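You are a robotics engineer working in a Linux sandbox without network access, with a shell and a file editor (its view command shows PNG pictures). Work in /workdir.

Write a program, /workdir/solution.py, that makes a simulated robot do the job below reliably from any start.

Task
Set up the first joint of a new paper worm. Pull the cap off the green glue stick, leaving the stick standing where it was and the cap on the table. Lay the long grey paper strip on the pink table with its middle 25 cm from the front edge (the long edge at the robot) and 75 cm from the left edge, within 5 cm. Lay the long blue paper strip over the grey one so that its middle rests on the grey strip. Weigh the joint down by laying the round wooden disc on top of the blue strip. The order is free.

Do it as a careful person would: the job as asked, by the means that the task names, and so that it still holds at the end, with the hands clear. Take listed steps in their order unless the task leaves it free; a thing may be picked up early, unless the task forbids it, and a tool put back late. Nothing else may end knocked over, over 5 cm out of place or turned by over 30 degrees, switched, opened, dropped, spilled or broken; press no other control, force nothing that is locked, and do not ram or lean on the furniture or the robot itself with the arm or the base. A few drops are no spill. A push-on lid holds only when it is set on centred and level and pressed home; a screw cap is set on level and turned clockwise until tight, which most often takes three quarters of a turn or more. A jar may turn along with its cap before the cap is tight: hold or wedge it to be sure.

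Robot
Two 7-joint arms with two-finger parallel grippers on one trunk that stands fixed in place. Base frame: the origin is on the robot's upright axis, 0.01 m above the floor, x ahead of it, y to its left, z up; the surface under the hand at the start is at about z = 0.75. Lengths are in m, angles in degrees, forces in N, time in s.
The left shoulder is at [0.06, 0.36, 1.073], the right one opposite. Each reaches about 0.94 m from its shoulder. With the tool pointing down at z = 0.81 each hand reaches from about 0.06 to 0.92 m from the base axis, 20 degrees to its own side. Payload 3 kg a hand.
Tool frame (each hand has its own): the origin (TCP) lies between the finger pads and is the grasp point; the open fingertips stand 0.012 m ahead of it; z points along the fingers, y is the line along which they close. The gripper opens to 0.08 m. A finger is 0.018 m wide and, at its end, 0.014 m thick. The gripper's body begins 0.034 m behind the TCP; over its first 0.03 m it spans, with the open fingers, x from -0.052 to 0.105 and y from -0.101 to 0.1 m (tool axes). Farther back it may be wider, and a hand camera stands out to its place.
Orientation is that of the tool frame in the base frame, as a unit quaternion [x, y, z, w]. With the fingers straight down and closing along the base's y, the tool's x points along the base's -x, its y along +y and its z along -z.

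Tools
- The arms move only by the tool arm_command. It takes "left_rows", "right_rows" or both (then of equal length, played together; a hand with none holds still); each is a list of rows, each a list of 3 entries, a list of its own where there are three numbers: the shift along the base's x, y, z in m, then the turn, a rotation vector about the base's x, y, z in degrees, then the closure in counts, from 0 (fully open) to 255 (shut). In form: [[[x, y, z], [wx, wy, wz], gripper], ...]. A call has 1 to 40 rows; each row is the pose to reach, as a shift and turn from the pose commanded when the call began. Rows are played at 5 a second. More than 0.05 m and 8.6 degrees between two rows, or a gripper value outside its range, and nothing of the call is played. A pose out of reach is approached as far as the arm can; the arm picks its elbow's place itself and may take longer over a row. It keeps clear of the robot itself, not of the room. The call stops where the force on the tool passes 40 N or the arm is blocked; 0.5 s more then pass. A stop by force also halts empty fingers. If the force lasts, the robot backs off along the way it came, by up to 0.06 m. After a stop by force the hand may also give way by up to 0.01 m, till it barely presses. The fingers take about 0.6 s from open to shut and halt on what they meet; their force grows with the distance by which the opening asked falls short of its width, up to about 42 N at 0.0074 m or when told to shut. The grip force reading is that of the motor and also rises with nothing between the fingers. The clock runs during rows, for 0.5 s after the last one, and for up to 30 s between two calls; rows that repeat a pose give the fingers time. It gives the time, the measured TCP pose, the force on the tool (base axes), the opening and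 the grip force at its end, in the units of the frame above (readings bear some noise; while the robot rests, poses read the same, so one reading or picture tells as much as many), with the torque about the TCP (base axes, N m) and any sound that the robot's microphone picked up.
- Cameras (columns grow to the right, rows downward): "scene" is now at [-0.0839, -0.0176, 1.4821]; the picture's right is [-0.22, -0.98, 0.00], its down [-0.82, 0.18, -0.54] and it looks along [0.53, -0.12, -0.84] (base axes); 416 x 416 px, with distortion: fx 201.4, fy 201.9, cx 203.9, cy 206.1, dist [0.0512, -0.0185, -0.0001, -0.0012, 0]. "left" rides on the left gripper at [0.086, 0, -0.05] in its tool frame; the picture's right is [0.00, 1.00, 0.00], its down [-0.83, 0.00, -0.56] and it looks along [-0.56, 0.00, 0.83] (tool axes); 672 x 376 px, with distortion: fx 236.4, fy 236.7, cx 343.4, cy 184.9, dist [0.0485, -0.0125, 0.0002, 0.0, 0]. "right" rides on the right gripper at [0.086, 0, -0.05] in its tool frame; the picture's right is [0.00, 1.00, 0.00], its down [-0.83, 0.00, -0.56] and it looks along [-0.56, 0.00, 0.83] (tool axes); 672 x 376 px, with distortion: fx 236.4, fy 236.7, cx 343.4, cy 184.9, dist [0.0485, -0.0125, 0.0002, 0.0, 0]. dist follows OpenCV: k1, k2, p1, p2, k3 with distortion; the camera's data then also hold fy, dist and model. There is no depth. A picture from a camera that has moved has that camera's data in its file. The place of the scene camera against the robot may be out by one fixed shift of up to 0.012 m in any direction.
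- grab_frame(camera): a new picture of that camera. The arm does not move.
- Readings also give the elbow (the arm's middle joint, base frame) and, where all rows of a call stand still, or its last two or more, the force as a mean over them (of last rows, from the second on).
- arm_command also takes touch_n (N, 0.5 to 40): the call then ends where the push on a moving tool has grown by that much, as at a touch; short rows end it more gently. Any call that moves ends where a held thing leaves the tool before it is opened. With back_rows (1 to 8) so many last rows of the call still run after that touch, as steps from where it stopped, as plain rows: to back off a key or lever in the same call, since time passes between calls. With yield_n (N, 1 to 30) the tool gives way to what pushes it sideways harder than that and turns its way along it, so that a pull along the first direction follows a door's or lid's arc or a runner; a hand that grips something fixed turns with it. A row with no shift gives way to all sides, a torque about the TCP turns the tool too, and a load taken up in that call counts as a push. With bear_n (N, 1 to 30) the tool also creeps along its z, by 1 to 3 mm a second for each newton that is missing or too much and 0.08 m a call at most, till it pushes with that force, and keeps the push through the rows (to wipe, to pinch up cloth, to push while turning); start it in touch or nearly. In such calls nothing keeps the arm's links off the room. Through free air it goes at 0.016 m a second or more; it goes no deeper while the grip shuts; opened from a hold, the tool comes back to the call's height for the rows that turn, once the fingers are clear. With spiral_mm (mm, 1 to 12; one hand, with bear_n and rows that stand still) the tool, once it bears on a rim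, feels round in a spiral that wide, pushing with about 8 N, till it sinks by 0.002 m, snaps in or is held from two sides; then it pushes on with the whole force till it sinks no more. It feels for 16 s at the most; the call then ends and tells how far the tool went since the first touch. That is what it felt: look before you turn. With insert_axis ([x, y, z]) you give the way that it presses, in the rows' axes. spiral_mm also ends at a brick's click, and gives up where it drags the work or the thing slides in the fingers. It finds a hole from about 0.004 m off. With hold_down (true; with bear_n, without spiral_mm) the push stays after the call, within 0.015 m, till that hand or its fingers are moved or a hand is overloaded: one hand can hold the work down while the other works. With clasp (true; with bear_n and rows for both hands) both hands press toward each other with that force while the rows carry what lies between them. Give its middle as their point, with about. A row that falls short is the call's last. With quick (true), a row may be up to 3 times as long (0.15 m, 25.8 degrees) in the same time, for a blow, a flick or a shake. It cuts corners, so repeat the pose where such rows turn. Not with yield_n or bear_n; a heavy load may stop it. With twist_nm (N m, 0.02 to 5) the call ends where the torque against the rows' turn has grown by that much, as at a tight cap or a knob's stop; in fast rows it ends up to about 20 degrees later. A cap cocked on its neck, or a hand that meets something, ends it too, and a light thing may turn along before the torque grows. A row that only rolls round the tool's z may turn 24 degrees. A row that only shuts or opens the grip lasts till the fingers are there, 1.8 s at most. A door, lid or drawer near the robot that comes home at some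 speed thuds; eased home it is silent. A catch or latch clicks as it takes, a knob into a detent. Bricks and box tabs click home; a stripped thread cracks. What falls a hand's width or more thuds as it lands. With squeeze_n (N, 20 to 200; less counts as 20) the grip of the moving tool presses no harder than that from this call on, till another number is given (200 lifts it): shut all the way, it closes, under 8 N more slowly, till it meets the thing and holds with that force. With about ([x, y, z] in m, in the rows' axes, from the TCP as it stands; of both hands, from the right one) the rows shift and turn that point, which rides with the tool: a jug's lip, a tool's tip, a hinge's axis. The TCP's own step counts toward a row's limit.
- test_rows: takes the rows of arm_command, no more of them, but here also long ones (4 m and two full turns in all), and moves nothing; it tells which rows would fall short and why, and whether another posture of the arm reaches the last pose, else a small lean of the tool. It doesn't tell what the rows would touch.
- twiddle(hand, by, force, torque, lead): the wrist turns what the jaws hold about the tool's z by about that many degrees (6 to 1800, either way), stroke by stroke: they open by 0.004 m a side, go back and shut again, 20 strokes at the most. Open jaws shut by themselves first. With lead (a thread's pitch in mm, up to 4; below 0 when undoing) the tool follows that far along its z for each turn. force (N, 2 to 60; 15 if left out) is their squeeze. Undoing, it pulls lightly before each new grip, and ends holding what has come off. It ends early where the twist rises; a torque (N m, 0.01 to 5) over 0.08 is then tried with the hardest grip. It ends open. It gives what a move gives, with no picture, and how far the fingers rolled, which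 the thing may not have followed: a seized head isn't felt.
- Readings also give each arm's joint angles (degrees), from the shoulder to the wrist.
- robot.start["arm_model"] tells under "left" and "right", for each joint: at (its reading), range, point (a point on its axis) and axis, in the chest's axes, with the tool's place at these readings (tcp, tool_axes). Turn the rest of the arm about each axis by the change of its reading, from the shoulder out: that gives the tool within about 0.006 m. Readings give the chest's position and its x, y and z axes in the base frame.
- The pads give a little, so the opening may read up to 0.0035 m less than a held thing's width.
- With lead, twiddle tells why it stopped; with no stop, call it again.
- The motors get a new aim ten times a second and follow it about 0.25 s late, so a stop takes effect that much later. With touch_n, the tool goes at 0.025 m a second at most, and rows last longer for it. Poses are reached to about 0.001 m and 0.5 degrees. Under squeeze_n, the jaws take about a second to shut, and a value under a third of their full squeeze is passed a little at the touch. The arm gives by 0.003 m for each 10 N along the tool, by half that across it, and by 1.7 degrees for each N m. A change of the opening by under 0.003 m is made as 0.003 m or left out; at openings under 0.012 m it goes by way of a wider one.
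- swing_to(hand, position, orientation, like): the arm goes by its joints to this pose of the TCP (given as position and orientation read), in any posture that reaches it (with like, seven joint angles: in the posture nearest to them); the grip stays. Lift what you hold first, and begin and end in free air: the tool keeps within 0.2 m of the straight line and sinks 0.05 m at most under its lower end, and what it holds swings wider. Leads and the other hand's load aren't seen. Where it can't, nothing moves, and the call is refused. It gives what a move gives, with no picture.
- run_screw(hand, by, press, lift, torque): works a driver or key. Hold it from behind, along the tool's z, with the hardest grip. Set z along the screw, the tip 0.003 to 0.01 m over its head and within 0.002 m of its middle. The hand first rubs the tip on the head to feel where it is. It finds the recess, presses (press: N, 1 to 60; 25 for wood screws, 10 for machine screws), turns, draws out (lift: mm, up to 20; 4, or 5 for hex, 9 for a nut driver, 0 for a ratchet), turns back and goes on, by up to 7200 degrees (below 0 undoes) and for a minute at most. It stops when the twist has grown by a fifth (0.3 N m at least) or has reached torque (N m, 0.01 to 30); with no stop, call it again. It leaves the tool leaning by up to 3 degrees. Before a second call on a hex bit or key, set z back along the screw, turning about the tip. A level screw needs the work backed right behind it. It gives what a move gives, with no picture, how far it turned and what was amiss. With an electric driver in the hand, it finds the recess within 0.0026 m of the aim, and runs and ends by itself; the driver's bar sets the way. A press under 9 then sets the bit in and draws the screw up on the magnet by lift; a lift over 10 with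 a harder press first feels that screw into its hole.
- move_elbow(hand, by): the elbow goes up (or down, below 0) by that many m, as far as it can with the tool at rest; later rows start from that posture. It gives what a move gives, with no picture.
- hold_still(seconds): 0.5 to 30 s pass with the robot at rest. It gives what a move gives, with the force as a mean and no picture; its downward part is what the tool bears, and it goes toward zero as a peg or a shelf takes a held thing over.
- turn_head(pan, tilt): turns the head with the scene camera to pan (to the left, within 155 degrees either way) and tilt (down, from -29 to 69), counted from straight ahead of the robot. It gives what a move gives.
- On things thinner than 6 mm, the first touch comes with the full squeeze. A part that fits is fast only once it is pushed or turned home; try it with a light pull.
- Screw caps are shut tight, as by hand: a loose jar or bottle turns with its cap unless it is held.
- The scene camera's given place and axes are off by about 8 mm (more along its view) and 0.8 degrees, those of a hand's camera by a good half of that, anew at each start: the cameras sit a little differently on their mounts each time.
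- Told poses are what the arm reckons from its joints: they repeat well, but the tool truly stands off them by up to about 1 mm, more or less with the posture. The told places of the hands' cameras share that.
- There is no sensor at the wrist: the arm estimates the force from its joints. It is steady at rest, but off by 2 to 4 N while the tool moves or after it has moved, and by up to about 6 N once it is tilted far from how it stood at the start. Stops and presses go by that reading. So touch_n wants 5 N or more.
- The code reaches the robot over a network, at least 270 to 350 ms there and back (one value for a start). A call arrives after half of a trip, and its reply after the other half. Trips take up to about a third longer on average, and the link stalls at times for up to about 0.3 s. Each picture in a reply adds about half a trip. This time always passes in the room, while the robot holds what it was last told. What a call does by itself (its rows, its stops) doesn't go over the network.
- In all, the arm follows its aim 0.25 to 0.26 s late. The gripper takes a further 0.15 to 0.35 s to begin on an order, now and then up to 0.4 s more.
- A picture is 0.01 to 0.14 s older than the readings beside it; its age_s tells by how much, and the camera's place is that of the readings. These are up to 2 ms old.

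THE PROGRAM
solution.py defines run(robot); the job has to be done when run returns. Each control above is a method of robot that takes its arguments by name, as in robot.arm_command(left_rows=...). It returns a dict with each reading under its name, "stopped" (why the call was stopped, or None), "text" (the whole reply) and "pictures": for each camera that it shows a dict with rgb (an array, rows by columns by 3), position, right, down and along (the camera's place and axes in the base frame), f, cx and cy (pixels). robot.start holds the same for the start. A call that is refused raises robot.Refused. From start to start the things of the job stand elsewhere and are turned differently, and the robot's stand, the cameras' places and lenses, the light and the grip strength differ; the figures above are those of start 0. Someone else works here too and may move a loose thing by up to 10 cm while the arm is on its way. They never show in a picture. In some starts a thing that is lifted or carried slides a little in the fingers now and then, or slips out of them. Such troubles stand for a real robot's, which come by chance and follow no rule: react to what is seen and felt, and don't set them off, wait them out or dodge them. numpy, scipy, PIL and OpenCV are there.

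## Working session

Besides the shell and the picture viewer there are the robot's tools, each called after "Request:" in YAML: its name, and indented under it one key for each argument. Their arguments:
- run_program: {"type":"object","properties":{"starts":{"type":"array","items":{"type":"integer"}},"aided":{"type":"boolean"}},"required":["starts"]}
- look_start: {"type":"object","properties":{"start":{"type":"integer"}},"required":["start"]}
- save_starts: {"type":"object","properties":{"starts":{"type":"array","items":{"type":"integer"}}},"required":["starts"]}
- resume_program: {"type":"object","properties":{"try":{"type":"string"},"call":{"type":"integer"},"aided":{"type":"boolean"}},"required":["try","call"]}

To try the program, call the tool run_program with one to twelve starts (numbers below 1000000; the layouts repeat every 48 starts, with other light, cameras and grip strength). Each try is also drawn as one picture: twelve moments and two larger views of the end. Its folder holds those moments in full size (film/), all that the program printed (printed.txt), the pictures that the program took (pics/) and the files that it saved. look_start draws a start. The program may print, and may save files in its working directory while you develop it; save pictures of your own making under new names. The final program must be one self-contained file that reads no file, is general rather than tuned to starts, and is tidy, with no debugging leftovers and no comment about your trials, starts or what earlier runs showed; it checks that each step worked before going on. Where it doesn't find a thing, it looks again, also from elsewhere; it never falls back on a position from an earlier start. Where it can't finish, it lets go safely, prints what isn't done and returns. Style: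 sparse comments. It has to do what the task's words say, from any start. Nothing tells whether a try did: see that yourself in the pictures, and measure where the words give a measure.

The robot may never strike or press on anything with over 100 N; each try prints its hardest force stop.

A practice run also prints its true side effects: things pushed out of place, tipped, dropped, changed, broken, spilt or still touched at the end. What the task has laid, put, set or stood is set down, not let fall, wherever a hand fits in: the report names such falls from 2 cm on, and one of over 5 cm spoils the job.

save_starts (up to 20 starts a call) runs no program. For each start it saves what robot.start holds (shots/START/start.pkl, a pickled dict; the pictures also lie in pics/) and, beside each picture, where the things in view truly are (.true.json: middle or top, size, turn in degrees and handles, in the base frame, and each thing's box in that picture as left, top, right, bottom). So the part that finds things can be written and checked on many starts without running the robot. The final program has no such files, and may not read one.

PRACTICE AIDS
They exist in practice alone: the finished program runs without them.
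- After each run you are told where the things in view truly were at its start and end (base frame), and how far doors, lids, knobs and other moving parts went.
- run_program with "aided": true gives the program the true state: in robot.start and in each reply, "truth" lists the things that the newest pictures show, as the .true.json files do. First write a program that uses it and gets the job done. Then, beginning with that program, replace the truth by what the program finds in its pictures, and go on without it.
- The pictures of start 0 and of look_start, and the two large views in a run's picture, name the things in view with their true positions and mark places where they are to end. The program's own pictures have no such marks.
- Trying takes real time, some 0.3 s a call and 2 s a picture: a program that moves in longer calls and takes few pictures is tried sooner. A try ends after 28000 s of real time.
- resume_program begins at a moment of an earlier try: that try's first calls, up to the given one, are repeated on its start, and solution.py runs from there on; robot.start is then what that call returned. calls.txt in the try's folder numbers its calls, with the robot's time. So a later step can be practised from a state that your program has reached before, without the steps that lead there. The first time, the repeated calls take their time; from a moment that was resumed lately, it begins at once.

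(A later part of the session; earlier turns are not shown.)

```bash
cd /workdir && sed -n 1,520p dev/p2_job.py
```

```text
# ---------------------------------------------------------------- free room

def placed(shape, poses):
    """Centres of a shape's circles (ahead, aside, radius) at the poses (x, y, yaw)."""
    poses = np.asarray(poses, float)[..., None, :]
    return poses[..., :2] + shape[:, :1] * heading(poses[..., 2]) + shape[:, 1:2] * heading(poses[..., 2] + 90)


def strip_shape(aside=0.0):
    return np.array([(0, aside + y, 0.017) for y in np.linspace(-0.138, 0.138, 17)])


def along_route(route, count=16):
    route = np.asarray(route, float)
    share = np.linspace(0, 1, count)[:, None]
    legs = route[..., :-1, None, :] * (1 - share) + route[..., 1:, None, :] * share
    return legs.reshape(route.shape[:-2] + (-1, 3))


class Table:
    """The table top with its loose things, and the room between them."""

    def __init__(self, views, z, open_stick=None):
        edges = find_edges(views, z)
        if edges is None:
            raise Trouble("the table's edges are not in sight")
        self.z = z
        self.corner, self.back, self.right = edges
        self.goal = self.corner + FROM_FRONT * self.back + FROM_LEFT * self.right
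        self.grid = Grid((0.05, -0.95), (1.25, 1.05), 0.004)
        self.stick = find_stick(views, self.grid, z, self.holds) if open_stick is None else open_stick

        # the best view has the last word, so that neighbours share one camera's error
        names = JOINT + ("cap",) * (open_stick is not None)
        sightings = [(view, self.find_all(view, names)) for view in views]
        self.things, self.blue_under = {}, False
        for view, found in sorted(sightings, key=self.merit):
            self.note(view, found)

        # a place is free if any camera sees bare table through it
        xy = self.grid.xy
        low, *above, top = (np.max([view.sample(view.table, lifted(xy, z + h)) for view in views], axis=0) > 0.5
                            for h in (0, 0.012, 0.022, 0.032, 0.055))
        low |= self.things_gap(xy, self.things) < 0.012
        low = morph(low, cv2.MORPH_CLOSE, 1) & self.holds(xy, 0)
        high = np.any(above, axis=0) | low | ((xy - self.corner) @ self.back < 0.05)
        high = morph(high, cv2.MORPH_CLOSE, 3) & morph(high | top, cv2.MORPH_CLOSE, 1)
        stick = np.zeros_like(low) if self.stick is None else length(xy - self.stick) < CAP_RADIUS
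        self.stick_stands = (stick & ~top).any()
        self.low, self.high = self.grid.distance(low & ~stick), self.grid.distance(high & ~stick)

    def merit(self, sighting):
        view, found = sighting
        return len(found.keys() & JOINT), -length(lifted(self.goal, self.z) - view.origin)

    def holds(self, xy, margin=0.02):
        depth, side = (xy - self.corner) @ self.back, (xy - self.corner) @ self.right
        return (depth > -margin) & (depth < WORK_DEPTH) & (side > 0) & (side < TABLE_WIDTH)

    def find(self, view, name):
        if name == "disc":
            return find_disc(view, self.z, self.holds)
        if name == "cap":
            return find_loose_cap(view, self.z, self.stick, self.holds)
        return find_strip(view, name, self.z, self.holds)

    def find_all(self, view, names):
        found = {name: self.find(view, name) for name in names}
        return {name: at for name, at in found.items() if at is not None}

    def note(self, view, found):
        self.things.update(found)
        if "blue" in found:
            line = lifted(midline(found["blue"], 0.12), self.z + 0.001)
            self.blue_under = view.share(view.coloured("grey"), line) > 0.06

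    def things_gap(self, xy, names):
        gap = np.ones(xy.shape[:-1])
        for name in self.things.keys() & names:
            at = self.things[name]
            if name in RADIUS:
                gap = np.minimum(gap, length(xy - at) - RADIUS[name])
            else:
                outside = np.abs(np.stack(in_strip(at, xy), -1)) - [STRIP_LENGTH / 2, STRIP_WIDTH[name] / 2]
                gap = np.minimum(gap, length(np.maximum(outside, 0)))
        return gap

    def floor_gap(self, shape, poses, ignore=()):
        """Clearance of a shape on the table top."""
        xy = placed(shape, poses)
        gap = np.minimum(self.grid.read(self.low, xy), self.things_gap(xy, self.things.keys() - ignore))
        return (gap - shape[:, 2]).min(-1)

    def air_gap(self, shape, poses):
        """Clearance of a shape from the things that stand tall."""
        return (self.grid.read(self.high, placed(shape, poses)) - shape[:, 2]).min(-1)

    def route(self, arm, start, end, shape=None, ignore=()):
        """A short way for a low hand, and what it slides, that keeps its distance; or None."""
        random = np.random.default_rng(0)

        def rate(routes):
            poses = along_route(routes)
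            gap = np.minimum(self.air_gap(HAND_SHAPE, poses), MOST_STRAIN + 0.01 - arm.strain(poses))
            if shape is not None:
                gap = np.minimum(gap, self.floor_gap(shape, poses, ignore))
            steps = length(np.diff(poses, axis=1) * [1, 1, 0.002])
            least = min(0.004, gap[0, 0] - 0.003, gap[0, -1] - 0.003)
            cost = (steps * (1 + (np.maximum(0.035 - gap[:, 1:], 0) / 0.01) ** 2)).sum(1)
            return cost + 100 * (gap.min(1) < least)

        best = np.linspace(start, end, 4)
        for spread in (0.1, 0.06, 0.03, 0.015):
            routes = np.repeat(best[None], 300, axis=0)
            routes[1:, 1:3] += random.normal(size=(299, 2, 3)) * [spread, spread, 250 * spread]
            cost = rate(routes)
            best = routes[cost.argmin()]
        return best if cost.min() < 100 else None

    def spots(self, near, yaw):
        """Poses all over the table, nearest first."""
        xy = self.grid.xy[::3, ::3].reshape(-1, 2)
        xy = xy[self.holds(xy)]
        return lifted(xy[np.argsort(length(xy - near))], yaw)


# ---------------------------------------------------------------- arms

class Arm:
    """One arm; its poses are (x, y, z, yaw, pitch) as in tool_axes."""

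    def __init__(self, robot, name):
        self.robot, self.name = robot, name
        self.side = 1 if name == "left" else -1
        self.shoulder = np.array([0.06, 0.36 * self.side])
        self.reply = robot.start
        self.camera_shift = np.zeros(3)
        self.closure, self.holding = self.counts(self.opening), False
        self.aim = self.measured()
        self.pose = np.append(self.aim[0], tool_angles(self.aim[1], 180))

    @staticmethod
    def counts(opening):
        return int(np.clip(round(SHUT * (1 - opening / OPEN)), 0, SHUT))

    @property
    def opening(self):
        return self.reply[self.name + "_opening"]

    @property
    def height(self):
        return self.reply[self.name + "_position"][2]

    def measured(self):
        return (np.array(self.reply[self.name + "_position"]),
                Rotation.from_quat(self.reply[self.name + "_orientation"]).as_matrix())

    def stretch(self, xy):
        return length(np.asarray(xy)[..., :2] - self.shoulder)

    def strain(self, xy):
        """How far places lie outside the ring that the arm reaches with ease."""
        stretch = self.stretch(xy)
        return np.abs(stretch - np.clip(stretch, *EASY_REACH))

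    def easy_yaw(self, xy):
        return 180 + bearing(xy[:2] - self.shoulder) - 20 * self.side

    def rows(self, poses):
        position, axes = self.aim
        turns = [Rotation.from_matrix(tool_axes(*p[3:]) @ axes.T).as_rotvec(degrees=True) for p in poses]
        return {self.name + "_rows": [[(p[:3] - position).tolist(), turn.tolist(), self.closure]
                                      for p, turn in zip(poses, turns)]}

    def steps(self, poses, step, turn):
        path = [self.pose]
        for pose in np.array(poses, float):
            change = pose - path[-1]
            count = int(np.ceil(max(length(change[:3]) / step, length(change[3:]) / turn, 0.5)))
            path += list(np.linspace(path[-1], pose, count + 1)[1:])
        return path[1:]

    def reaches(self, *poses):
        try:
            reply = self.robot.test_rows(**self.rows(self.steps(poses, 0.15, 30)))
        except self.robot.Refused:
            return False
        return "every row is in reach" in reply["text"]

    def play(self, *poses, step=0.04, turn=8.0, **options):
        """Go through the poses; returns why the arm stopped early, or None."""
        path = self.steps(poses, step, turn)
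        for first in range(0, len(path), 40):
            part = path[first:first + 40]
            self.reply = self.robot.arm_command(**self.rows(part), **options)
            stopped = self.reply["stopped"] or ("out of reach" if "out of reach" in self.reply["text"] else None)
            self.holding &= self.opening > 0.015 and "left the tool" not in (stopped or "")
            self.keep_track(part, stopped)
            if stopped:
                return stopped
        return None

    def keep_track(self, path, stopped):
        """Work out the commanded pose, from which the next rows count."""
        position, axes = self.measured()
        if stopped:
            line = np.array(self.steps(path, 0.0003, 0.5))
            errors = length(line[:, :3] - position) + [0.01 * np.abs(tool_axes(*p[3:]) - axes).max() for p in line]
            self.pose = line[errors.argmin()]
        else:
            self.pose = path[-1]
        self.aim = self.pose[:3], tool_axes(*self.pose[3:])
        slack = 0.0025 if position[2] > ROUGH_TABLE_Z + 0.06 else 0.012
        astray = length(position - self.aim[0]) > slack or np.abs(axes - self.aim[1]).max() > 10 * slack
        if astray or (stopped and "row's line" not in stopped):
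            angles = tool_angles(axes, self.pose[3]) if astray else self.pose[3:]
            self.pose, self.aim = np.append(position, angles), (position, axes)

    def go(self, *poses, **options):
        stopped = self.play(*poses, **options)
        if self.closure == SHUT and not self.holding:
            raise Slipped(f"the {self.name} hand lost its hold")
        if stopped or length(self.measured()[0] - np.array(poses[-1][:3])) > 0.012:
            raise Trouble(f"the {self.name} hand did not arrive ({stopped or 'out of reach'})")

    def at_height(self, z):
        return np.array([*self.pose[:2], z, *self.pose[3:]])

    def feel_down(self, lowest):
        """Sink until something is felt, no lower than given; tells whether it was."""
        return self.play(self.at_height(lowest), step=0.001, touch_n=6) is not None

    def grip(self, opening, force=200):
        self.closure = self.counts(opening)
        self.play(*[self.pose] * (5 if opening == 0 else 2), squeeze_n=force)
        self.holding = opening == 0 and self.opening > 0.015
        return self.opening

    def snapshot(self):
        reply = self.robot.grab_frame(camera=self.name)
        if self.name + "_position" in reply:
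            self.reply = reply
        return reply["pictures"][self.name], self.measured(), self.opening

    def view(self, snapshot=None):
        picture, pose, opening = snapshot or self.snapshot()
        view = View(picture, self.camera_shift)
        view.hide_fingers(*pose, opening)
        return view


# ---------------------------------------------------------------- the job

class Job:
    def __init__(self, robot):
        self.robot = robot
        self.arms = self.left, self.right = Arm(robot, "left"), Arm(robot, "right")
        self.z = ROUGH_TABLE_Z
        self.table = self.stick = None
        self.uncapped = False

    @property
    def things(self):
        return self.table.things

    # getting about

    def way_to(self, arm, pose):
        safe = self.z + TRAVEL_HEIGHT
        way = [arm.at_height(safe)] if arm.pose[2] < safe - 0.005 else []
        if pose[2] < safe - 0.005:
            way.append((*pose[:2], safe, *pose[3:]))
        return way + [pose]

    def park(self, arm, clear_of):
        """Take a hand out to its own side, away from where the other one is to work."""
        aside = max(arm.side * self.table.goal[1] + PARKING[arm.name], arm.side * clear_of[1] + 0.28)
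        pose = (0.33, arm.side * aside, self.z + 0.28, 180, 90)
        if length(arm.pose[:3] - pose[:3]) > 0.03:
            arm.go(*self.way_to(arm, pose))

    def other(self, arm):
        return self.right if arm is self.left else self.left

    def hover(self, arm, pose):
        self.park(self.other(arm), pose)
        arm.closure = 0
        arm.go(*self.way_to(arm, (*pose[:2], self.z + TRAVEL_HEIGHT, pose[2], 90)))

    def handier_arm(self, *places):
        xy = [place[:2] for place in places]
        return min(self.arms, key=lambda arm: arm.stretch(xy).max() + 10 * arm.strain(xy).max())

    def let_go(self):
        """Open the hands and lift them clear; what they hold is put down first."""
        for arm in self.arms:
            try:
                if arm.holding:
                    self.put_down(arm)
                if arm.pose[2] < self.z + TRAVEL_HEIGHT - 0.005:
                    self.rise(arm)
            except (Trouble, self.robot.Refused) as trouble:
                print("could not lift the hand:", trouble)
            arm.closure = 0

    # looking

    def tour(self, turn):
        """Pictures from all round; each turn takes them from other places."""
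        change = np.array([(0, 0, 0, 0, 0), (-0.04, -0.06, 0.04, -14, 0), (0.04, 0.04, 0.02, 12, -4)][turn % 3])
        shots = []
        for side, pose in SURVEY:
            arm = self.left if side == "left" else self.right
            if length(self.other(arm).pose[:2] - pose[:2]) < 0.3 and self.table:
                self.park(self.other(arm), pose)
            arm.closure = 0
            arm.play(*self.way_to(arm, pose + change), pose + change)
            shots.append((arm, arm.snapshot()))
        return shots

    def survey(self, shots=(), turns=1, rough=False):
        """Map the table and find the things, with more turns round it while one is missing."""
        shots, missing = list(shots), ["the table"]
        for turn in range(3):
            if turn or not shots:
                shots += self.tour(turn)
            if turn + 1 < turns:
                continue
            try:
                self.table = Table([arm.view(shot) for arm, shot in shots], self.z,
                                   self.stick if self.uncapped else None)
            except Trouble:
                continue
            missing = [name for name in JOINT + ("cap",) * self.uncapped if name not in self.things]
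            missing += ["glue stick"] * (self.table.stick is None)
            if rough or not missing:
                return shots
        if self.table is None:
            raise Trouble("the table was not found")
        print("not found:", ", ".join(missing))
        return shots

    def calibrate(self):
        """Feel the table's height and find how each hand camera sits."""
        heights = []
        for arm in self.arms:
            spots = self.table.spots(self.table.goal + [-0.08, 0.2 * arm.side], 180)
            roomy = (self.table.floor_gap(FINGER_SHAPE, spots) > 0.06) & (self.table.air_gap(HAND_SHAPE, spots) > 0.06)
            roomy &= ((spots[:, 1] - self.table.goal[1]) * arm.side > 0.15) & (arm.strain(spots) == 0)
            if not roomy.any():
                raise Trouble("no bare place to feel the table")
            for spot in spots[roomy][:300:100]:
                arm.go(*self.way_to(arm, (*spot[:2], ROUGH_TABLE_Z + 0.05, 180, 90)))
                picture, pose, _ = arm.snapshot()
                heights.append(self.feel_table(arm))
                # only the pads are dark in the pictures from both heights
                brightest = np.maximum(picture["rgb"], arm.snapshot()[0]["rgb"])
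                arm.go(arm.at_height(arm.height + TRAVEL_HEIGHT))
                shift = camera_shift({**picture, "rgb": brightest}, *pose)
                if shift is not None:
                    arm.camera_shift = shift
                    break
        self.z = min(np.mean(heights), min(heights) + 0.001)

    @staticmethod
    def feel_table(arm):
        for _ in range(4):
            before = arm.height
            if arm.feel_down(ROUGH_TABLE_Z - 0.04) and before - arm.height < 0.002:
                return arm.height - TIP
        raise Trouble("the table was not felt")

    def stand_back(self, arm, xy, swing):
        yaw = arm.pose[3] + swing * np.sign(arm.easy_yaw(xy) - arm.pose[3])
        pose = (*(xy + 0.08 * heading(yaw)), self.z + VIEW_HEIGHT, yaw, 90)
        arm.play(pose, pose)

    def look(self, arm, *names):
        """Measure the named things afresh and note others that have moved; tells whether any has."""
        before, missing = dict(self.things), set(names)
        for swing in (None, 0, 50)[len(names) > 1:]:
            if swing is not None:
                self.stand_back(arm, np.mean([self.things[name][:2] for name in names], axis=0), swing)
            view = arm.view()
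            found = self.table.find_all(view, before)
            self.table.note(view, {name: at for name, at in found.items()
                                   if name in names or length(at[:2] - before[name][:2]) > 0.02})
            missing -= found.keys()
            if not missing:
                return any(length(self.things[name][:2] - at[:2]) > 0.02 for name, at in before.items())
        raise Trouble("lost sight of: " + ", ".join(missing))

    # the strips

    def hold_on_strip(self, name, goal, ignore):
        """The arm, its first and last pose and the strip's shape in it, to slide a strip to a goal."""
        strip = self.things[name]
        goal = np.append(goal[:2], nearest_turn(goal[2], strip[2]))
        options = []
        for arm in self.arms:
            for offset in np.linspace(-0.085, 0.085, 11):
                poses = np.array([[*(at[:2] + offset * heading(at[2])), at[2] - 90] for at in (strip, goal)])
                flips = round((arm.easy_yaw(poses.mean(0)) - poses[:, 2].mean()) / 180)
                poses[:, 2] += 180 * flips
                stretch, strain = arm.stretch(poses).max(), arm.strain(poses).max()
                gap = min(self.table.air_gap(HAND_SHAPE, poses).min(),
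                          self.table.floor_gap(FINGER_SHAPE, poses[0], ignore))
                blocked = self.table.floor_gap(FINGER_SHAPE, along_route(poses), ignore).min() < 0.003
                cost = abs(offset) + 0.3 * stretch + 5 * strain + 5 * max(0.025 - gap, 0) + 0.2 * blocked
                if strain < MOST_STRAIN and gap > 0.003:
                    options.append((cost, arm, *poses, strip_shape(offset if flips % 2 else -offset)))
        return min(options, key=lambda option: option[0])[1:] if options else None

    def plan_slide(self, name, goal, ignore=(), over=()):
        """The ignored things will be gone by then; the strip itself may pass over some more."""
        hold = self.hold_on_strip(name, goal, [name, *ignore])
        if hold is None:
            return None
        arm, start, end, shape = hold
        route = self.table.route(arm, start, end, shape, [name, *ignore, *over])
        return None if route is None else Slide(arm, route, shape)

    def press(self, arm, name, pose, reach=0.025):
        """Set both open fingertips on a strip, if it is seen to reach so far each way, and bear on it."""
        above = (*pose[:2], self.z + TIP + 0.014, pose[2], 90)
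        arm.go((*pose[:2], self.z + TRAVEL_HEIGHT, pose[2], 90), above, above, step=0.03)
        view = arm.view()
        if view.share(view.coloured(name) | ~view.table, lifted(midline(pose + [0, 0, 90], reach), self.z)) < 0.9:
            raise Trouble(f"the {name} strip is not under the fingers")
        for _ in range(2):
            if arm.feel_down(self.z + TIP - 0.008) and arm.height < self.z + TIP + 0.0035:
                arm.go(arm.at_height(arm.height - PRESS_DEPTH), step=0.002)
                return
        raise Trouble(f"the fingers did not come down on the {name} strip")

    @staticmethod
    def drag(arm, route, step):
        arm.go(*[(x, y, arm.pose[2], yaw, 90) for x, y, yaw in route], step=step, turn=4)

    def rise(self, arm):
        arm.play(arm.at_height(arm.height + 0.012), step=0.006)
        arm.closure = 0
        arm.go(arm.at_height(self.z + TRAVEL_HEIGHT), step=0.03)

    def slide(self, name, goal, over=()):
        for looked in (False, True):
            plan = self.plan_slide(name, goal, over=over)
            if plan is None:
                raise Trouble(f"no free way for the {name} strip")
            if not looked or length(plan.arm.pose[:2] - plan.route[0, :2]) > 0.05:
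                self.hover(plan.arm, plan.route[0])
                if self.look(plan.arm, name):
                    return
        self.press(plan.arm, name, plan.route[0])
        self.drag(plan.arm, plan.route[1:], 0.015)
        self.rise(plan.arm)
        self.look(plan.arm, name)

    def bridge(self):
        """Arch the blue strip, run it along the grey one and let it down on the middle."""
        arm = self.handier_arm(self.things["blue"], self.things["grey"])

        def hold():
            blue = self.things["blue"]
            return np.append(blue[:2], nearest_turn(blue[2] + 90, yaw))

        yaw = arm.easy_yaw(self.things["blue"])
        yaw = hold()[2]
        self.hover(arm, hold())
        if self.look(arm, "blue") or self.look(arm, "grey") or not self.lined_up():
            return
        grey, start = self.things["grey"], hold()
        yaw = nearest_turn(grey[2], start[2])
        self.press(arm, "blue", start, 0.135)
        self.drag(arm, [(*(grey[:2] + in_strip(grey, start[:2])[0] * heading(grey[2])), yaw)], 0.005)
        arm.grip(ARCH_OPENING)
        view = arm.view()
        if view.share(view.coloured("blue"), lifted(arm.pose[:2] - 0.005 * heading(yaw), self.z + 0.014)) < 0.5:
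            raise Trouble("the blue strip did not arch")
        self.drag(arm, [(*grey[:2], yaw)], 0.01)
        arm.grip(OPEN)
        self.rise(arm)
        self.look(arm, "blue", "grey")

    def square(self):
        return abs(nearest_turn(self.things["blue"][2] - self.things["grey"][2], 90) - 90) < 15

    def lined_up(self):
        """Whether the blue strip waits square to the grey one, just off its end."""
        along, across = in_strip(self.things["grey"], self.things["blue"][:2])
        return self.square() and abs(abs(along) - RUN_UP - 0.004) < 0.02 and abs(across) < 0.02

    def crossed(self):
        """Whether the blue strip lies somewhere across and on top of the grey one."""
        grey, blue = self.things["grey"], self.things["blue"]
        along, across = in_strip(grey, midline(blue, 0.12))
        steep = abs(nearest_turn(blue[2] - grey[2], 0)) > 45
        return steep and ((np.abs(along) < 0.14) & (np.abs(across) < 0.004)).any() and not self.table.blue_under

    def grey_laid(self):
        return length(self.things["grey"][:2] - self.table.goal) < 0.025

    def blue_laid(self):
        along, across = in_strip(self.things["grey"], self.things["blue"][:2])
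        return self.crossed() and abs(along) < 0.03 and abs(across) < 0.01

    def disc_laid(self):
        grey, blue, disc = (self.things[name] for name in JOINT)
        return self.crossed() and length(disc - crossing(grey, blue)) < 0.008

    def plan_joint(self):
        """Where the grey strip goes, where the blue one waits off its end, and their ways there."""
        grey, blue = self.things["grey"], self.things["blue"]
        settled = self.grey_laid()
        middle = grey[:2] if settled else self.table.goal
        options = []
        for angle in grey[2] + np.arange(0, 360, 6):
            stays = settled and abs(nearest_turn(angle - grey[2], 0)) < 1
```

```bash
cd /workdir && sed -n 510,826p dev/p2_job.py; cat dev/rp.py; cat dev/p9_dev.py; cat dev/build.sh; cat dev/ed.py
```

```text
        grey, blue, disc = (self.things[name] for name in JOINT)
        return self.crossed() and length(disc - crossing(grey, blue)) < 0.008

    def plan_joint(self):
        """Where the grey strip goes, where the blue one waits off its end, and their ways there."""
        grey, blue = self.things["grey"], self.things["blue"]
        settled = self.grey_laid()
        middle = grey[:2] if settled else self.table.goal
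        options = []
        for angle in grey[2] + np.arange(0, 360, 6):
            stays = settled and abs(nearest_turn(angle - grey[2], 0)) < 1
            wait = np.append(middle + RUN_UP * heading(angle), angle + 90)
            run = along_route([(*wait[:2], angle), (*middle, angle)])
            arm = self.handier_arm(wait, middle)
            hand = run + [0, 0, nearest_turn(angle, arm.easy_yaw(wait)) - angle]
            gap = min(self.table.floor_gap(strip_shape(), run, self.things).min(),
                      self.table.air_gap(HAND_SHAPE, hand).min(),
                      1 if stays else self.table.floor_gap(strip_shape(), (*middle, angle + 90), ["grey", *RADIUS]))
            turns = abs(nearest_turn(angle - grey[2], 0)) + abs(nearest_turn(wait[2] - blue[2], 0))
            cost = length(wait[:2] - blue[:2]) + 0.001 * turns + 8 * max(0.035 - gap, 0) + 5 * arm.strain(wait) - stays
            if gap > 0.006 and arm.strain(wait) < MOST_STRAIN:
                options.append((cost, stays, np.append(middle, angle), wait, Slide(arm, run[[0, -1]], strip_shape())))
        for _, stays, goal, wait, run in sorted(options, key=lambda option: option[0])[:12]:
            slides = [] if stays else [self.plan_slide("grey", goal, RADIUS)]
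            self.things["grey"] = goal
            slides += [self.plan_slide("blue", wait, RADIUS), run]
            self.things["grey"] = grey
            if all(slides):
                return None if stays else goal, wait, slides
        raise Trouble("no room to cross the strips")

    def make_way(self, *slides):
        """Put aside a thing that lies where the slides pass; tells whether there was one."""
        if not all(slides):
            raise Trouble("no free way for the strips")
        swept = np.vstack([placed(slide.shape, along_route(slide.route)).reshape(-1, 2) for slide in slides])
        for name in RADIUS:
            if self.table.things_gap(swept, [name]).min() < 0.03:
                self.put_aside(name, swept)
                return True
        return False

    def advance_joint(self):
        """Take the next step toward the weighted joint."""
        if not self.joint_known():
            raise Trouble("a part of the joint is missing")
        grey, blue = self.things["grey"], self.things["blue"]
        if self.grey_laid() and self.blue_laid():
            self.carry("disc")
        elif self.crossed():
            name, other = ("blue", "grey") if self.grey_laid() else ("grey", "blue")
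            goal = np.append(grey[:2] if name == "blue" else self.table.goal, self.things[name][2])
            if not self.make_way(self.plan_slide(name, goal, RADIUS, [other])):
                self.slide(name, goal, [other])
        elif self.grey_laid() and self.lined_up():
            if not self.make_way(Slide(None, [(*blue[:2], grey[2]), grey], strip_shape())):
                self.bridge()
        else:
            goal, wait, slides = self.plan_joint()
            if not self.make_way(*slides):
                self.slide(*(("blue", wait) if goal is None else ("grey", goal)))

    # the round things

    def put_aside(self, name, swept):
        at = self.things[name]
        spots = self.table.spots(at, 180)
        spots = spots[(self.table.floor_gap(POINT_SHAPE, spots, [name]) > 0.07)
                      & (self.table.air_gap(POINT_SHAPE, spots) > 0.14)
                      & (self.handier_arm(at).strain(spots) == 0)]
        for spot in spots:
            if length(swept - spot[:2]).min() > 0.1:
                self.carry(name, spot[:2])
                return
        raise Trouble(f"no place for the {name}")

    def grasp_yaw(self, arm, name, yaws):
        """Of the given yaws, the one that leaves the open hand most room."""
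        at = self.things[name]
        poses = np.column_stack([np.tile(at, (len(yaws), 1)), yaws])
        air = self.table.air_gap(HAND_SHAPE, poses)
        floor = self.table.floor_gap(FINGER_SHAPE, poses, [name])
        merit = 3 * np.minimum(air, 0.025) + np.minimum(floor, 0.015) - 6e-5 * np.abs(yaws - arm.easy_yaw(at))
        if air[merit.argmax()] < 0.002:
            raise Trouble(f"no room for the hand at the {name}")
        return yaws[merit.argmax()]

    def carry(self, name, spot=None):
        """Carry a round thing low over the table to a spot, or with none to the blue strip's middle."""
        at = self.things[name]
        arm = self.handier_arm(at, self.things["blue"] if spot is None else spot)
        yaws = arm.easy_yaw(at) + np.arange(-130, 131, 5)
        self.hover(arm, (*at, self.grasp_yaw(arm, name, yaws)))
        if self.look(arm, name):
            return
        yaw, blue = self.grasp_yaw(arm, name, yaws), self.things["blue"]
        if spot is None:
            easy = np.clip(yaw, *(arm.easy_yaw(blue) + np.array([-40, 40])))
            end = (*blue[:2], nearest_turn(blue[2] + 45, easy, 90))
        else:
            end = (*spot, np.clip(yaw, *(arm.easy_yaw(spot) + np.array([-80, 80]))))
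        route = self.table.route(arm, (*self.things[name], yaw), end)
        if route is None:
            raise Trouble(f"no free way for the {name}")
        self.pick(arm, name, yaw)
        height = self.z + TIP + CARRY_HEIGHT
        try:
            arm.go(arm.at_height(height), step=0.005)
            arm.go(*[(x, y, height, angle, 90) for x, y, angle in route[1:]], step=0.02, turn=6)
            if spot is None:
                self.centre_on_joint(arm)
            self.put_down(arm)
            changed = JOINT if spot is None else [name]
        except Slipped:
            print(f"the {name} slipped out")
            changed = [name]
        self.rise(arm)
        self.look(arm, *changed)

    def centre_on_joint(self, arm):
        view = arm.view()
        seen = {name: recentre(view, name, self.things[name], self.z) for name in STRIP_WIDTH}
        self.things.update({name: strip for name, strip in seen.items() if strip is not None})
        arm.go((*crossing(self.things["grey"], self.things["blue"]), *arm.pose[2:]))

    def pick(self, arm, name, yaw):
        at, low = self.things[name], self.z + TIP
        above = (*at, low + CARRY_HEIGHT, yaw, 90)
        arm.go((*at, self.z + TRAVEL_HEIGHT, yaw, 90), above, above, step=0.03)
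        seen = self.table.find(arm.view(), name)
        if seen is None or length(seen - at) > 0.008:
            raise Trouble(f"the {name} is not between the fingers")
        arm.go((*seen, low + 0.009, yaw, 90))
        felt = arm.feel_down(low - 0.004)
        if arm.height > low + 0.004:
            raise Trouble(f"the fingers did not get down beside the {name}")
        arm.go(arm.at_height((arm.height if felt else low) + SKIM))
        if abs(arm.grip(0, 30) - 2 * RADIUS[name]) > 0.008:
            raise Trouble(f"the {name} was not caught")

    def put_down(self, arm):
        arm.feel_down(self.z + TIP + SKIM + JOINT_HEIGHT)
        arm.grip(min(arm.opening + 0.014, OPEN))

    # the glue stick

    def stick_poses(self, yaw, lean):
        """Poses that hold the body (right hand) and the cap (left hand) from opposite sides."""
        body = np.array([*(self.stick - 0.002 * heading(yaw)), self.z + 0.048, yaw, 20])
        cap = np.array([*self.stick, self.z + CAP_GRIP_HEIGHT, yaw, 90 + lean])
        return body, cap

    @staticmethod
    def beside(pose, away, up):
        return pose + [*(away * heading(pose[3])), up, 0, 0]

    def plan_pull(self):
        for lean in (45, 52):
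            for yaw in (110, 100, 120, 90, 130, 80, 140, 70):
                body, cap = self.stick_poses(yaw, lean)
                if (self.table.air_gap(PULL_SHAPE, (*self.stick, yaw)) > 0.005
                        and self.right.reaches(self.beside(body, -0.06, 0.1), self.beside(body, -0.05, 0.02), body)
                        and self.left.reaches(self.beside(cap, 0.06, 0.07), self.beside(cap, -0.005, 0))):
                    return yaw, lean
        raise Trouble("no way for both hands to the glue stick")

    def cap_spot(self, yaw):
        spots = self.table.spots(self.stick + 0.075 * heading(yaw), yaw)
        good = ((self.table.floor_gap(CAP_SHAPE, spots) > 0.012) & (self.table.air_gap(LEANING_SHAPE, spots) > 0.012)
                & ((spots[:, :2] - self.stick) @ heading(yaw) > 0.06) & (self.left.strain(spots) < 0.09))
        if not good.any():
            raise Trouble("no place for the cap")
        return spots[good][0, :2]

    def sight_stick(self, within=0.02):
        seen = fit_cap(self.right.view(), self.stick, self.z + CAPPED_HEIGHT)
        if seen is None or length(seen - self.stick) > within:
            raise Trouble("the capped glue stick is not where it was")
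        self.stick = seen

    def uncap(self):
        left, right = self.arms
        if self.table.stick is None:
            raise Trouble("the glue stick is missing")
        self.stick = self.table.stick
        for arm in self.arms:
            self.park(arm, self.table.goal)
        yaw, lean = self.plan_pull()
        spot = self.cap_spot(yaw)
        left.closure = right.closure = Arm.counts(0.06)
        for away, up in ((-0.06, 0.1), (-0.045, 0.02)):
            pose = self.beside(self.stick_poses(yaw, lean)[0], away, up)
            right.go(pose, pose, step=0.03)
            self.sight_stick()
        body, cap = self.stick_poses(yaw, lean)
        try:
            right.go(self.beside(body, -0.03, 0), body, step=0.008)
            self.sight_stick(0.008)
            if abs(right.grip(0) - 2 * STICK_RADIUS) > 0.005:
                raise Trouble("the glue stick was not caught")
            left.go(self.beside(cap, 0.07, 0.07), self.beside(cap, 0.04, 0))
            left.go(cap, step=0.008)
            self.pull(cap)
            self.set_cap_down(spot, yaw)
        finally:
            if length(left.pose[:2] - self.stick) < 0.06:
                if not self.uncapped:
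                    left.grip(0.06)
                left.play(self.beside(left.pose, 0.07, 0), step=0.015)
            self.release_stick(body)

    def pull(self, cap):
        left = self.left
        if abs(left.grip(0) - 2 * CAP_RADIUS) > 0.005:
            raise Trouble("the cap was not caught")
        stopped = left.play(self.beside(cap, 0, 0.03), step=0.002)
        view = left.view()
        below = left.measured()[0] + np.append(STICK_RADIUS * heading(cap[3]), 0) - np.outer((0.019, 0.021, 0.023), UP)
        followed = view.share(view.coloured("green"), below) > 0.5
        if left.holding and (stopped or followed):
            left.play(cap, step=0.003, touch_n=25)
            raise Trouble("the cap did not come off")
        if not left.holding:
            left.grip(0.06)
            left.go(self.beside(left.pose, 0.07, 0), step=0.015)
            self.uncapped = fit_cap(self.right.view(), self.stick, self.z + CAPPED_HEIGHT) is None
            raise Trouble("the cap slipped out")
        self.uncapped = True

    def set_cap_down(self, spot, yaw):
        """Stand the cap on the table; the hand is tipped just enough for its camera to clear."""
        left = self.left
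        tip = np.radians(left.pose[4] - CAP_DOWN_PITCH)
        under = (CAP_GRIP_HEIGHT - CAPPED_HEIGHT + CAP_HEIGHT) * np.cos(tip) + CAP_RADIUS * np.sin(tip)
        down = np.array([*spot, self.z + under + 0.0005, yaw, CAP_DOWN_PITCH])
        left.go(self.beside(left.pose, 0.04, -0.005), self.beside(down, 0, 0.05), self.beside(down, 0, 0.008),
                step=0.025, squeeze_n=20)
        left.feel_down(down[2])
        left.grip(0.03)
        left.grip(0.05)
        self.rise(left)

    def release_stick(self, body):
        right = self.right
        if right.holding:
            right.feel_down(body[2] - 0.012)
        right.grip(0.03)
        right.grip(0.06)
        right.go(self.beside(right.pose, -0.03, 0.004), self.beside(body, -0.05, 0.02), step=0.01)
        right.go(self.beside(body, -0.06, 0.1))

    # the whole

    def joint_known(self):
        return all(name in self.things for name in JOINT)

    def joint_done(self):
        return self.joint_known() and self.grey_laid() and self.blue_laid() and self.disc_laid()

    def cap_laid(self):
        if "cap" not in self.things:
            return False
        cap = self.things["cap"][None]
        return self.table.things_gap(cap, JOINT)[0] > 0.018 and self.table.grid.read(self.table.low, cap)[0] > 0.03

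    def open_points(self):
        if self.table is None:
            return ["everything"]
        known = self.joint_known()
        checks = {"the cap is off the glue stick": self.uncapped,
                  "the glue stick stands in its place": self.table.stick_stands,
                  "the cap is on the bare table": self.cap_laid(),
                  "the grey strip is in its place": known and self.grey_laid(),
                  "the blue strip's middle is on the grey one": known and self.blue_laid(),
                  "the disc is on the joint": known and self.disc_laid()}
        return [point for point, done in checks.items() if not done]

    def persist(self, step, done, tries):
        """Repeat a step until it is done, looking round afresh after any trouble."""
        troubles, in_doubt = 0, False
        for _ in range(4 * tries):
            try:
                if in_doubt:
                    self.let_go()
                    self.survey(turns=min(troubles, 3))
                    in_doubt = False
                if done() or troubles >= tries:
                    return
                step()
            except (Trouble, self.robot.Refused) as trouble:
                print("trouble:", trouble)
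                troubles, in_doubt = troubles + 1, True
                if troubles > tries:
                    raise

    def work(self):
        shots = self.survey(rough=True)
        self.calibrate()
        self.survey(shots)
        self.persist(self.advance_joint, self.joint_done, 6)
        self.persist(self.uncap, lambda: self.uncapped, 4)
        if "cap" not in self.things:
            self.survey()
        self.persist(lambda: self.put_aside("cap", self.stick[None]),
                     lambda: "cap" not in self.things or self.cap_laid(), 3)
        self.persist(self.advance_joint, self.joint_done, 3)


def run(robot):
    job = Job(robot)
    try:
        job.work()
    except Exception as trouble:
        print("giving up:", trouble)
    job.let_go()
    undone = job.open_points()
    print("not done: " + "; ".join(undone) if undone else "done")
# offline helpers: rebuild views / replay a run
import pickle, sys, numpy as np, cv2
def lib(path=None):
    g = {'__name__': 'sol'}
    src = open(path).read().split('# ---- dev wrapper')[0] if path else open('/workdir/dev/p1_view.py').read() + open('/workdir/dev/p2_job.py').read()
    open('/tmp/_sol.py', 'w').write(src)
    exec(compile(src, '/tmp/_sol.py', 'exec'), g)
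    return g
class End(BaseException): pass
class Fake:
    class Refused(Exception): pass
    def __init__(s, run, upto):
        s.start, s.calls = pickle.load(open(f'{run}/calls.pkl', 'rb')); s.i = 0; s.upto = upto
    def __getattr__(s, n):
        def call(**k):
            if s.i >= min(s.upto, len(s.calls)): raise End()
            m, kk, o = s.calls[s.i]; s.i += 1
            if m != n: print('diverged at', s.i, m, n); raise End()
            return o
        return call
def replay(run, upto, own=True):
    g = lib(f'{run}/solution.py' if own else None)
    r = Fake(run, upto); job = g['Job'](r)
    try: job.work()
    except End: pass
    return g, job, r
def draw(g, job, marks=(), scale=3):
    t = job.table; xy = t.grid.xy
    im = np.zeros(xy.shape[:2] + (3,), np.uint8)
    im[t.high > 0] = (110, 110, 110); im[t.low > 0] = (190, 190, 240)
    for n, c in (('grey', (60, 60, 60)), ('blue', (255, 120, 0)), ('disc', (80, 170, 220))):
        im[t.things_gap(xy, [n]) <= 0] = c
    im = cv2.resize(im, None, fx=scale, fy=scale, interpolation=cv2.INTER_NEAREST)
    def px(p): c = (np.array(p[:2]) - t.grid.low) / t.grid.step * scale + scale / 2; return int(c[1]), int(c[0])
    cv2.drawMarker(im, px(t.goal), (0, 0, 255), 0, 10)
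    for p, r, c in marks: cv2.circle(im, px(p), max(1, int(r / t.grid.step * scale)), c, 1)
    return im[::-1, ::-1].copy()
def views_of(g, run, idx, shifts=None):
    """views of the grab_frame calls with the given log numbers"""
    from scipy.spatial.transform import Rotation
    s, calls = pickle.load(open(f'{run}/calls.pkl', 'rb')); out = []
    for i in idx:
        n, k, o = calls[i - 1]; h = k['camera']
        j = i - 1
        while h + '_position' not in calls[j][2]: j -= 1
        r = calls[j][2]
        v = g['View'](o['pictures'][h], (shifts or {}).get(h, (0, 0, 0)))
        v.hide_fingers(np.array(r[h + '_position']), Rotation.from_quat(r[h + '_orientation']).as_matrix(), r[h + '_opening'])
        out.append(v)
    return out


# ---- dev wrapper
_run = run
class _Spy:
    def __init__(s, r):
        s.r = r; s.start = r.start; s.Refused = r.Refused; s.f = open('log.txt', 'w'); s.n = 0; s.last = {}; s.calls = []
    def __getattr__(s, n):
        def call(**k):
            import traceback
            o = getattr(s.r, n)(**k); s.n += 1
            h = 'left' if 'left_rows' in k or k.get('camera') == 'left' else 'right'
            st = '/'.join(f.name for f in traceback.extract_stack()[:-1] if f.filename.endswith('solution.py') and f.name not in ('run', 'work', 'persist', 'play', 'advance_joint'))
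            print(s.n, o.get('time_s'), st, h[0], o.get(h + '_position'), o.get(h + '_contact_force'), o.get(h + '_opening'), (o.get('stopped') or '')[:70], o['text'][:200] if n == 'test_rows' else '', file=s.f)
            s.calls.append((n, k, o))
            for t in o.get('truth', []):
                nm = t['name']
                if nm == 'paper strip':
                    c = np.array(t['own_corners']); nm = 'grey' if np.sort(length(c - np.roll(c, 1, 0)))[:2].sum() > 0.055 else 'blue'
                elif nm not in ('wooden disc', 'glue cap', 'glue stick'): continue
                v = np.array([*t['centre'], t.get('top_z', 0)])
                if nm not in s.last or length(v - s.last[nm]) > 0.0025:
                    s.last[nm] = v; print('      TRUE', nm, t['centre'], t.get('top_z', t.get('tilt')), file=s.f)
            s.f.flush()
            return o
        return call
def run(robot):
    import pickle, builtins
    spy = _Spy(robot)
    def p(*a, **k):
        builtins.print(*a, **k)
        if 'file' not in k: builtins.print('  >>', *a, file=spy.f)
    globals()['print'] = p
    try: _run(spy)
    finally: pickle.dump((robot.start, spy.calls), open('calls.pkl', 'wb'))
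cd /workdir; if [ "$1" = final ]; then cat dev/p1_view.py dev/p2_job.py > solution.py; else cat dev/p1_view.py dev/p2_job.py dev/p9_dev.py $1 > solution.py; fi; python3 -m py_compile solution.py
P1,P2='/workdir/dev/p1_view.py','/workdir/dev/p2_job.py'
def sub(path, old, new, n=1):
    s=open(path).read(); assert s.count(old)>=1, old; assert n!=1 or s.count(old)==1, ('multi',old); open(path,'w').write(s.replace(old,new))
def between(path,a,b,new):
    s=open(path).read(); i=s.index(a); j=s.index(b,i); open(path,'w').write(s[:i]+new+s[j:])
```

```bash
cd /workdir && ls runs/018_start32 runs/018_start32/pics | head -60; cat runs/018_start32/printed.txt; ls shots | wc -l; cat dev/kin.py
```

```text
runs/018_start32:
calls.txt
film
film.png
pics
printed.txt
solution.py

runs/018_start32/pics:
000_left.json
000_left.png
000_right.json
000_right.png
000_scene.json
000_scene.png
002_left.json
002_left.png
005_right.json
005_right.png
007_right.json
007_right.png
010_right.json
010_right.png
012_left.json
012_left.png
015_left.json
015_left.png
018_left.json
018_left.png
022_left.json
022_left.png
026_right.json
026_right.png
030_right.json
030_right.png
034_left.json
034_left.png
036_right.json
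036_right.png
039_right.json
039_right.png
041_right.json
041_right.png
044_left.json
044_left.png
046_left.json
046_left.png
049_left.json
049_left.png
051_right.json
051_right.png
054_right.json
054_right.png
056_right.json
056_right.png
059_left.json
059_left.png
061_left.json
061_left.png
064_left.json
trouble: no room to cross the strips
trouble: no room to cross the strips
trouble: no room to cross the strips
trouble: no room to cross the strips
trouble: no room to cross the strips
trouble: no room to cross the strips
trouble: no room to cross the strips
trouble: no room to cross the strips
trouble: no room to cross the strips
not done: the grey strip is in its place; the blue strip's middle is on the grey one; the disc is on the joint
32
import sys; sys.path.insert(0,'/workdir/dev')
from base import *; from tr import truth; from sheet import P
from scipy.optimize import least_squares
AM=P(0)['arm_model']
def fk(h,q,pts=False):
    m=AM[h]; R=np.eye(3); t=np.zeros(3); J=[]
    for i in range(7):
        a=unit(m['axis'][i]); p=np.array(m['point'][i]); J.append(R@p+t+[0,0,1.073])
        r=cv2.Rodrigues(a*np.radians(q[i]-m['at'][i]))[0]
        t=t+R@(p-r@p); R=R@r
    o=(R@np.array(m['tcp'])+t+[0,0,1.073],R@np.array(m['tool_axes']).T)
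    return o+(J,) if pts else o
def ik(h,p,R,q0=None):
    m=AM[h]; lo,hi=np.array(m['range']).T; q0=np.array(m['at'] if q0 is None else q0)
    def f(q):
        a,b=fk(h,q); return np.r_[(a-p)*1000,Rot.from_matrix(b@R.T).as_rotvec(degrees=True)*3,(q-q0)*0.003]
    r=least_squares(f,q0,bounds=(lo,hi),max_nfev=100); return r.x,np.linalg.norm(r.fun[:6])
if __name__=='__main__':
  for s in (28,10,1,18,0,23,7):
    g=[t for t in truth(s) if t['name']=='glue cap'][0]['centre']; print(s,g)
    for yaw in (100,110,120,130,140):
        l=[ik('left',np.array(g),tool(yaw,180-ps)) for ps in(45,30,60)]; r=ik('right',np.array(g)-[0,0,.027],tool(yaw,20))
        print('  ',yaw,'L',l[0][0].round(),[round(x[1]) for x in l],'R',r[0].round(),round(r[1]))
```

View /workdir/runs/018_start32/film.png

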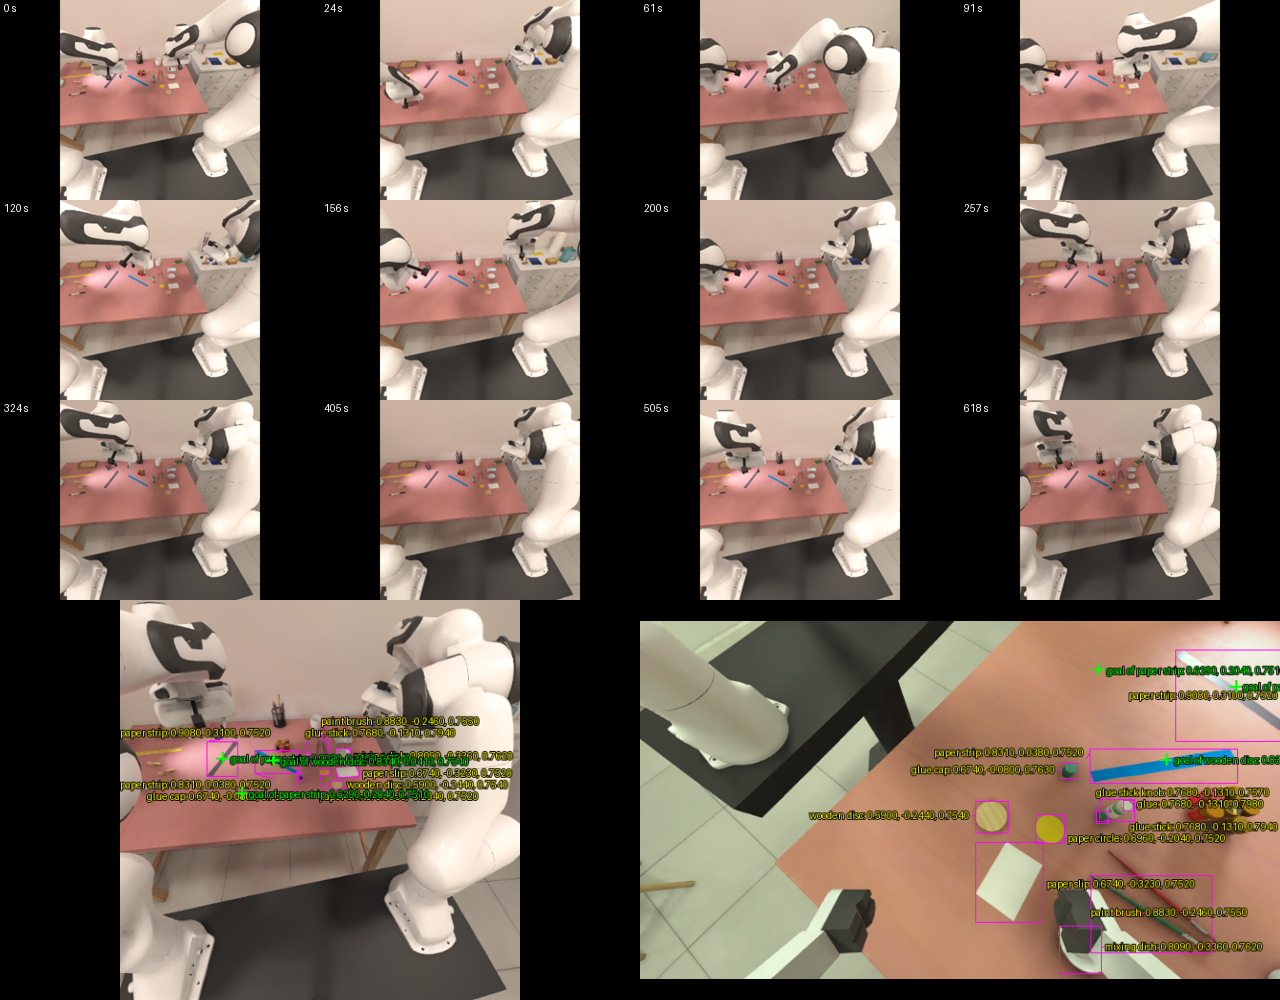

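```bash
cd /workdir && cat dev/tr.py; cat dev/base.py | head -40; ls shots | sort -n | tr '\n' ' '
```

```text
import json,pickle,numpy as np
def truth(s):
    out=[]
    for c in ['scene','left','right']:
        for t in json.load(open(f'/workdir/shots/{s}/pics/000_{c}.true.json'))['things']:
            t.pop('box',None)
            if t not in out: out.append(t)
    return out
if __name__=='__main__':
  for s in range(32):
    T=truth(s);d=pickle.load(open(f'/workdir/shots/{s}/start.pkl','rb'))
    print('==',s,d['left_position'],d['right_position'],d['head pan, tilt'])
    for t in T:
        if t['name']=='paper strip':
            c=np.array(t['own_corners']);L=[np.linalg.norm(c[i]-c[(i+1)%4]) for i in range(4)]
            i=int(np.argmax(L));v=c[i]-c[(i+1)%4]
            print('  strip',t['centre'],np.round(L,3),round(np.degrees(np.arctan2(v[1],v[0]))%180),c[:,2],t['top_z'])
        elif t['name'] in('glue stick','glue cap','wooden disc'): print('  ',t['name'],t['centre'],t['size'],t['foot_top_z'])
        elif 'table' in t['name']: print('  ',t)
    print('   other',[(t['name'],t['centre'][:2]) for t in T if t['name'] not in('paper strip','glue stick','glue cap','wooden disc','glue stick knob') and 'centre' in t])
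import numpy as np, cv2
from scipy.spatial.transform import Rotation as Rot
np.set_printoptions(precision=4,suppress=True,linewidth=150)
def unit(v): v=np.asarray(v,float); return v/np.linalg.norm(v)
def tool(yaw,pitch=90):
    """camera side (tool x) faces heading yaw when pitch 90; pitch<90: tool z along yaw, camera up"""
    a,p=np.radians([yaw,pitch]); h=np.array([np.cos(a),np.sin(a),0]); u=np.array([0,0,1.])
    z=h*np.cos(p)-u*np.sin(p); x=h*np.sin(p)+u*np.cos(p)
    return np.column_stack([x,np.cross(z,x),z])
class B:
    def __init__(s,robot):
        s.r=robot; s.s=robot.start; s.g={h:int(np.clip(255*(1-s.s[h+'_opening']/0.08),0,255)) for h in('left','right')}; s.T=s.s.get('truth',[])
    def upd(s,o):
        if 'left_position' in o: s.s=o
        if o.get('truth'): s.T=o['truth']
        return o
    def pose(s,h): return np.array(s.s[h+'_position']),Rot.from_quat(s.s[h+'_orientation']).as_matrix()
    def rows(s,h,p,R,g,step,ang,hold):
        p0,R0=s.pose(h); p=p0 if p is None else np.asarray(p,float); R=R0 if R is None else R
        w=Rot.from_matrix(R@R0.T).as_rotvec(degrees=True); d=p-p0
        n=int(max(1,np.ceil(np.linalg.norm(d)/step),np.ceil(np.linalg.norm(w)/ang)))
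        n=min(n,40-hold)
        return [[(d*min(1,k/n)).tolist(),(w*min(1,k/n)).tolist(),g] for k in range(1,n+1+hold)]
    def move(s,h,p=None,R=None,w=None,step=0.04,ang=8,hold=0,**k):
        if w is not None: s.g[h]=int(round(np.clip(255*(1-w/0.08),0,255)))
        o=s.upd(s.r.arm_command(**{h+'_rows':s.rows(h,p,R,s.g[h],step,ang,hold)},**k)); s.say(h,o); return o
    def say(s,h,o):
        print(h,'t',o['time_s'],np.array(o[h+'_position']),'F',o[h+'_contact_force'],'op',o[h+'_opening'],o[h+'_grasp_force'],'stop',o['stopped'],list(o.get('pictures',{})))
    def swing(s,h,p,R,**k):
        o=s.upd(s.r.swing_to(hand=h,position=list(map(float,p)),orientation=Rot.from_matrix(R).as_quat().tolist(),**k)); s.say(h,o); print(o[h+'_joint angles']); return o
    def pic(s,c): return s.upd(s.r.grab_frame(camera=c))['pictures'][c]
    def get(s,n): return [t for t in s.T if t['name']==n]
    def strips(s):
        out={}
        for t in s.get('paper strip'):
            c=np.array(t['own_corners']);L=[np.linalg.norm(c[i]-c[(i+1)%4]) for i in range(4)]
            i=int(np.argmax(L));v=c[i]-c[(i+1)%4]
            out['grey' if sum(sorted(L)[:2])>0.055 else 'blue']=(np.array(t['centre']),np.degrees(np.arctan2(v[1],v[0]))%180,t)
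        return out
0 1 2 3 4 5 6 7 8 9 10 11 12 13 14 15 16 17 18 19 20 21 22 23 24 25 26 27 28 29 30 31 
```

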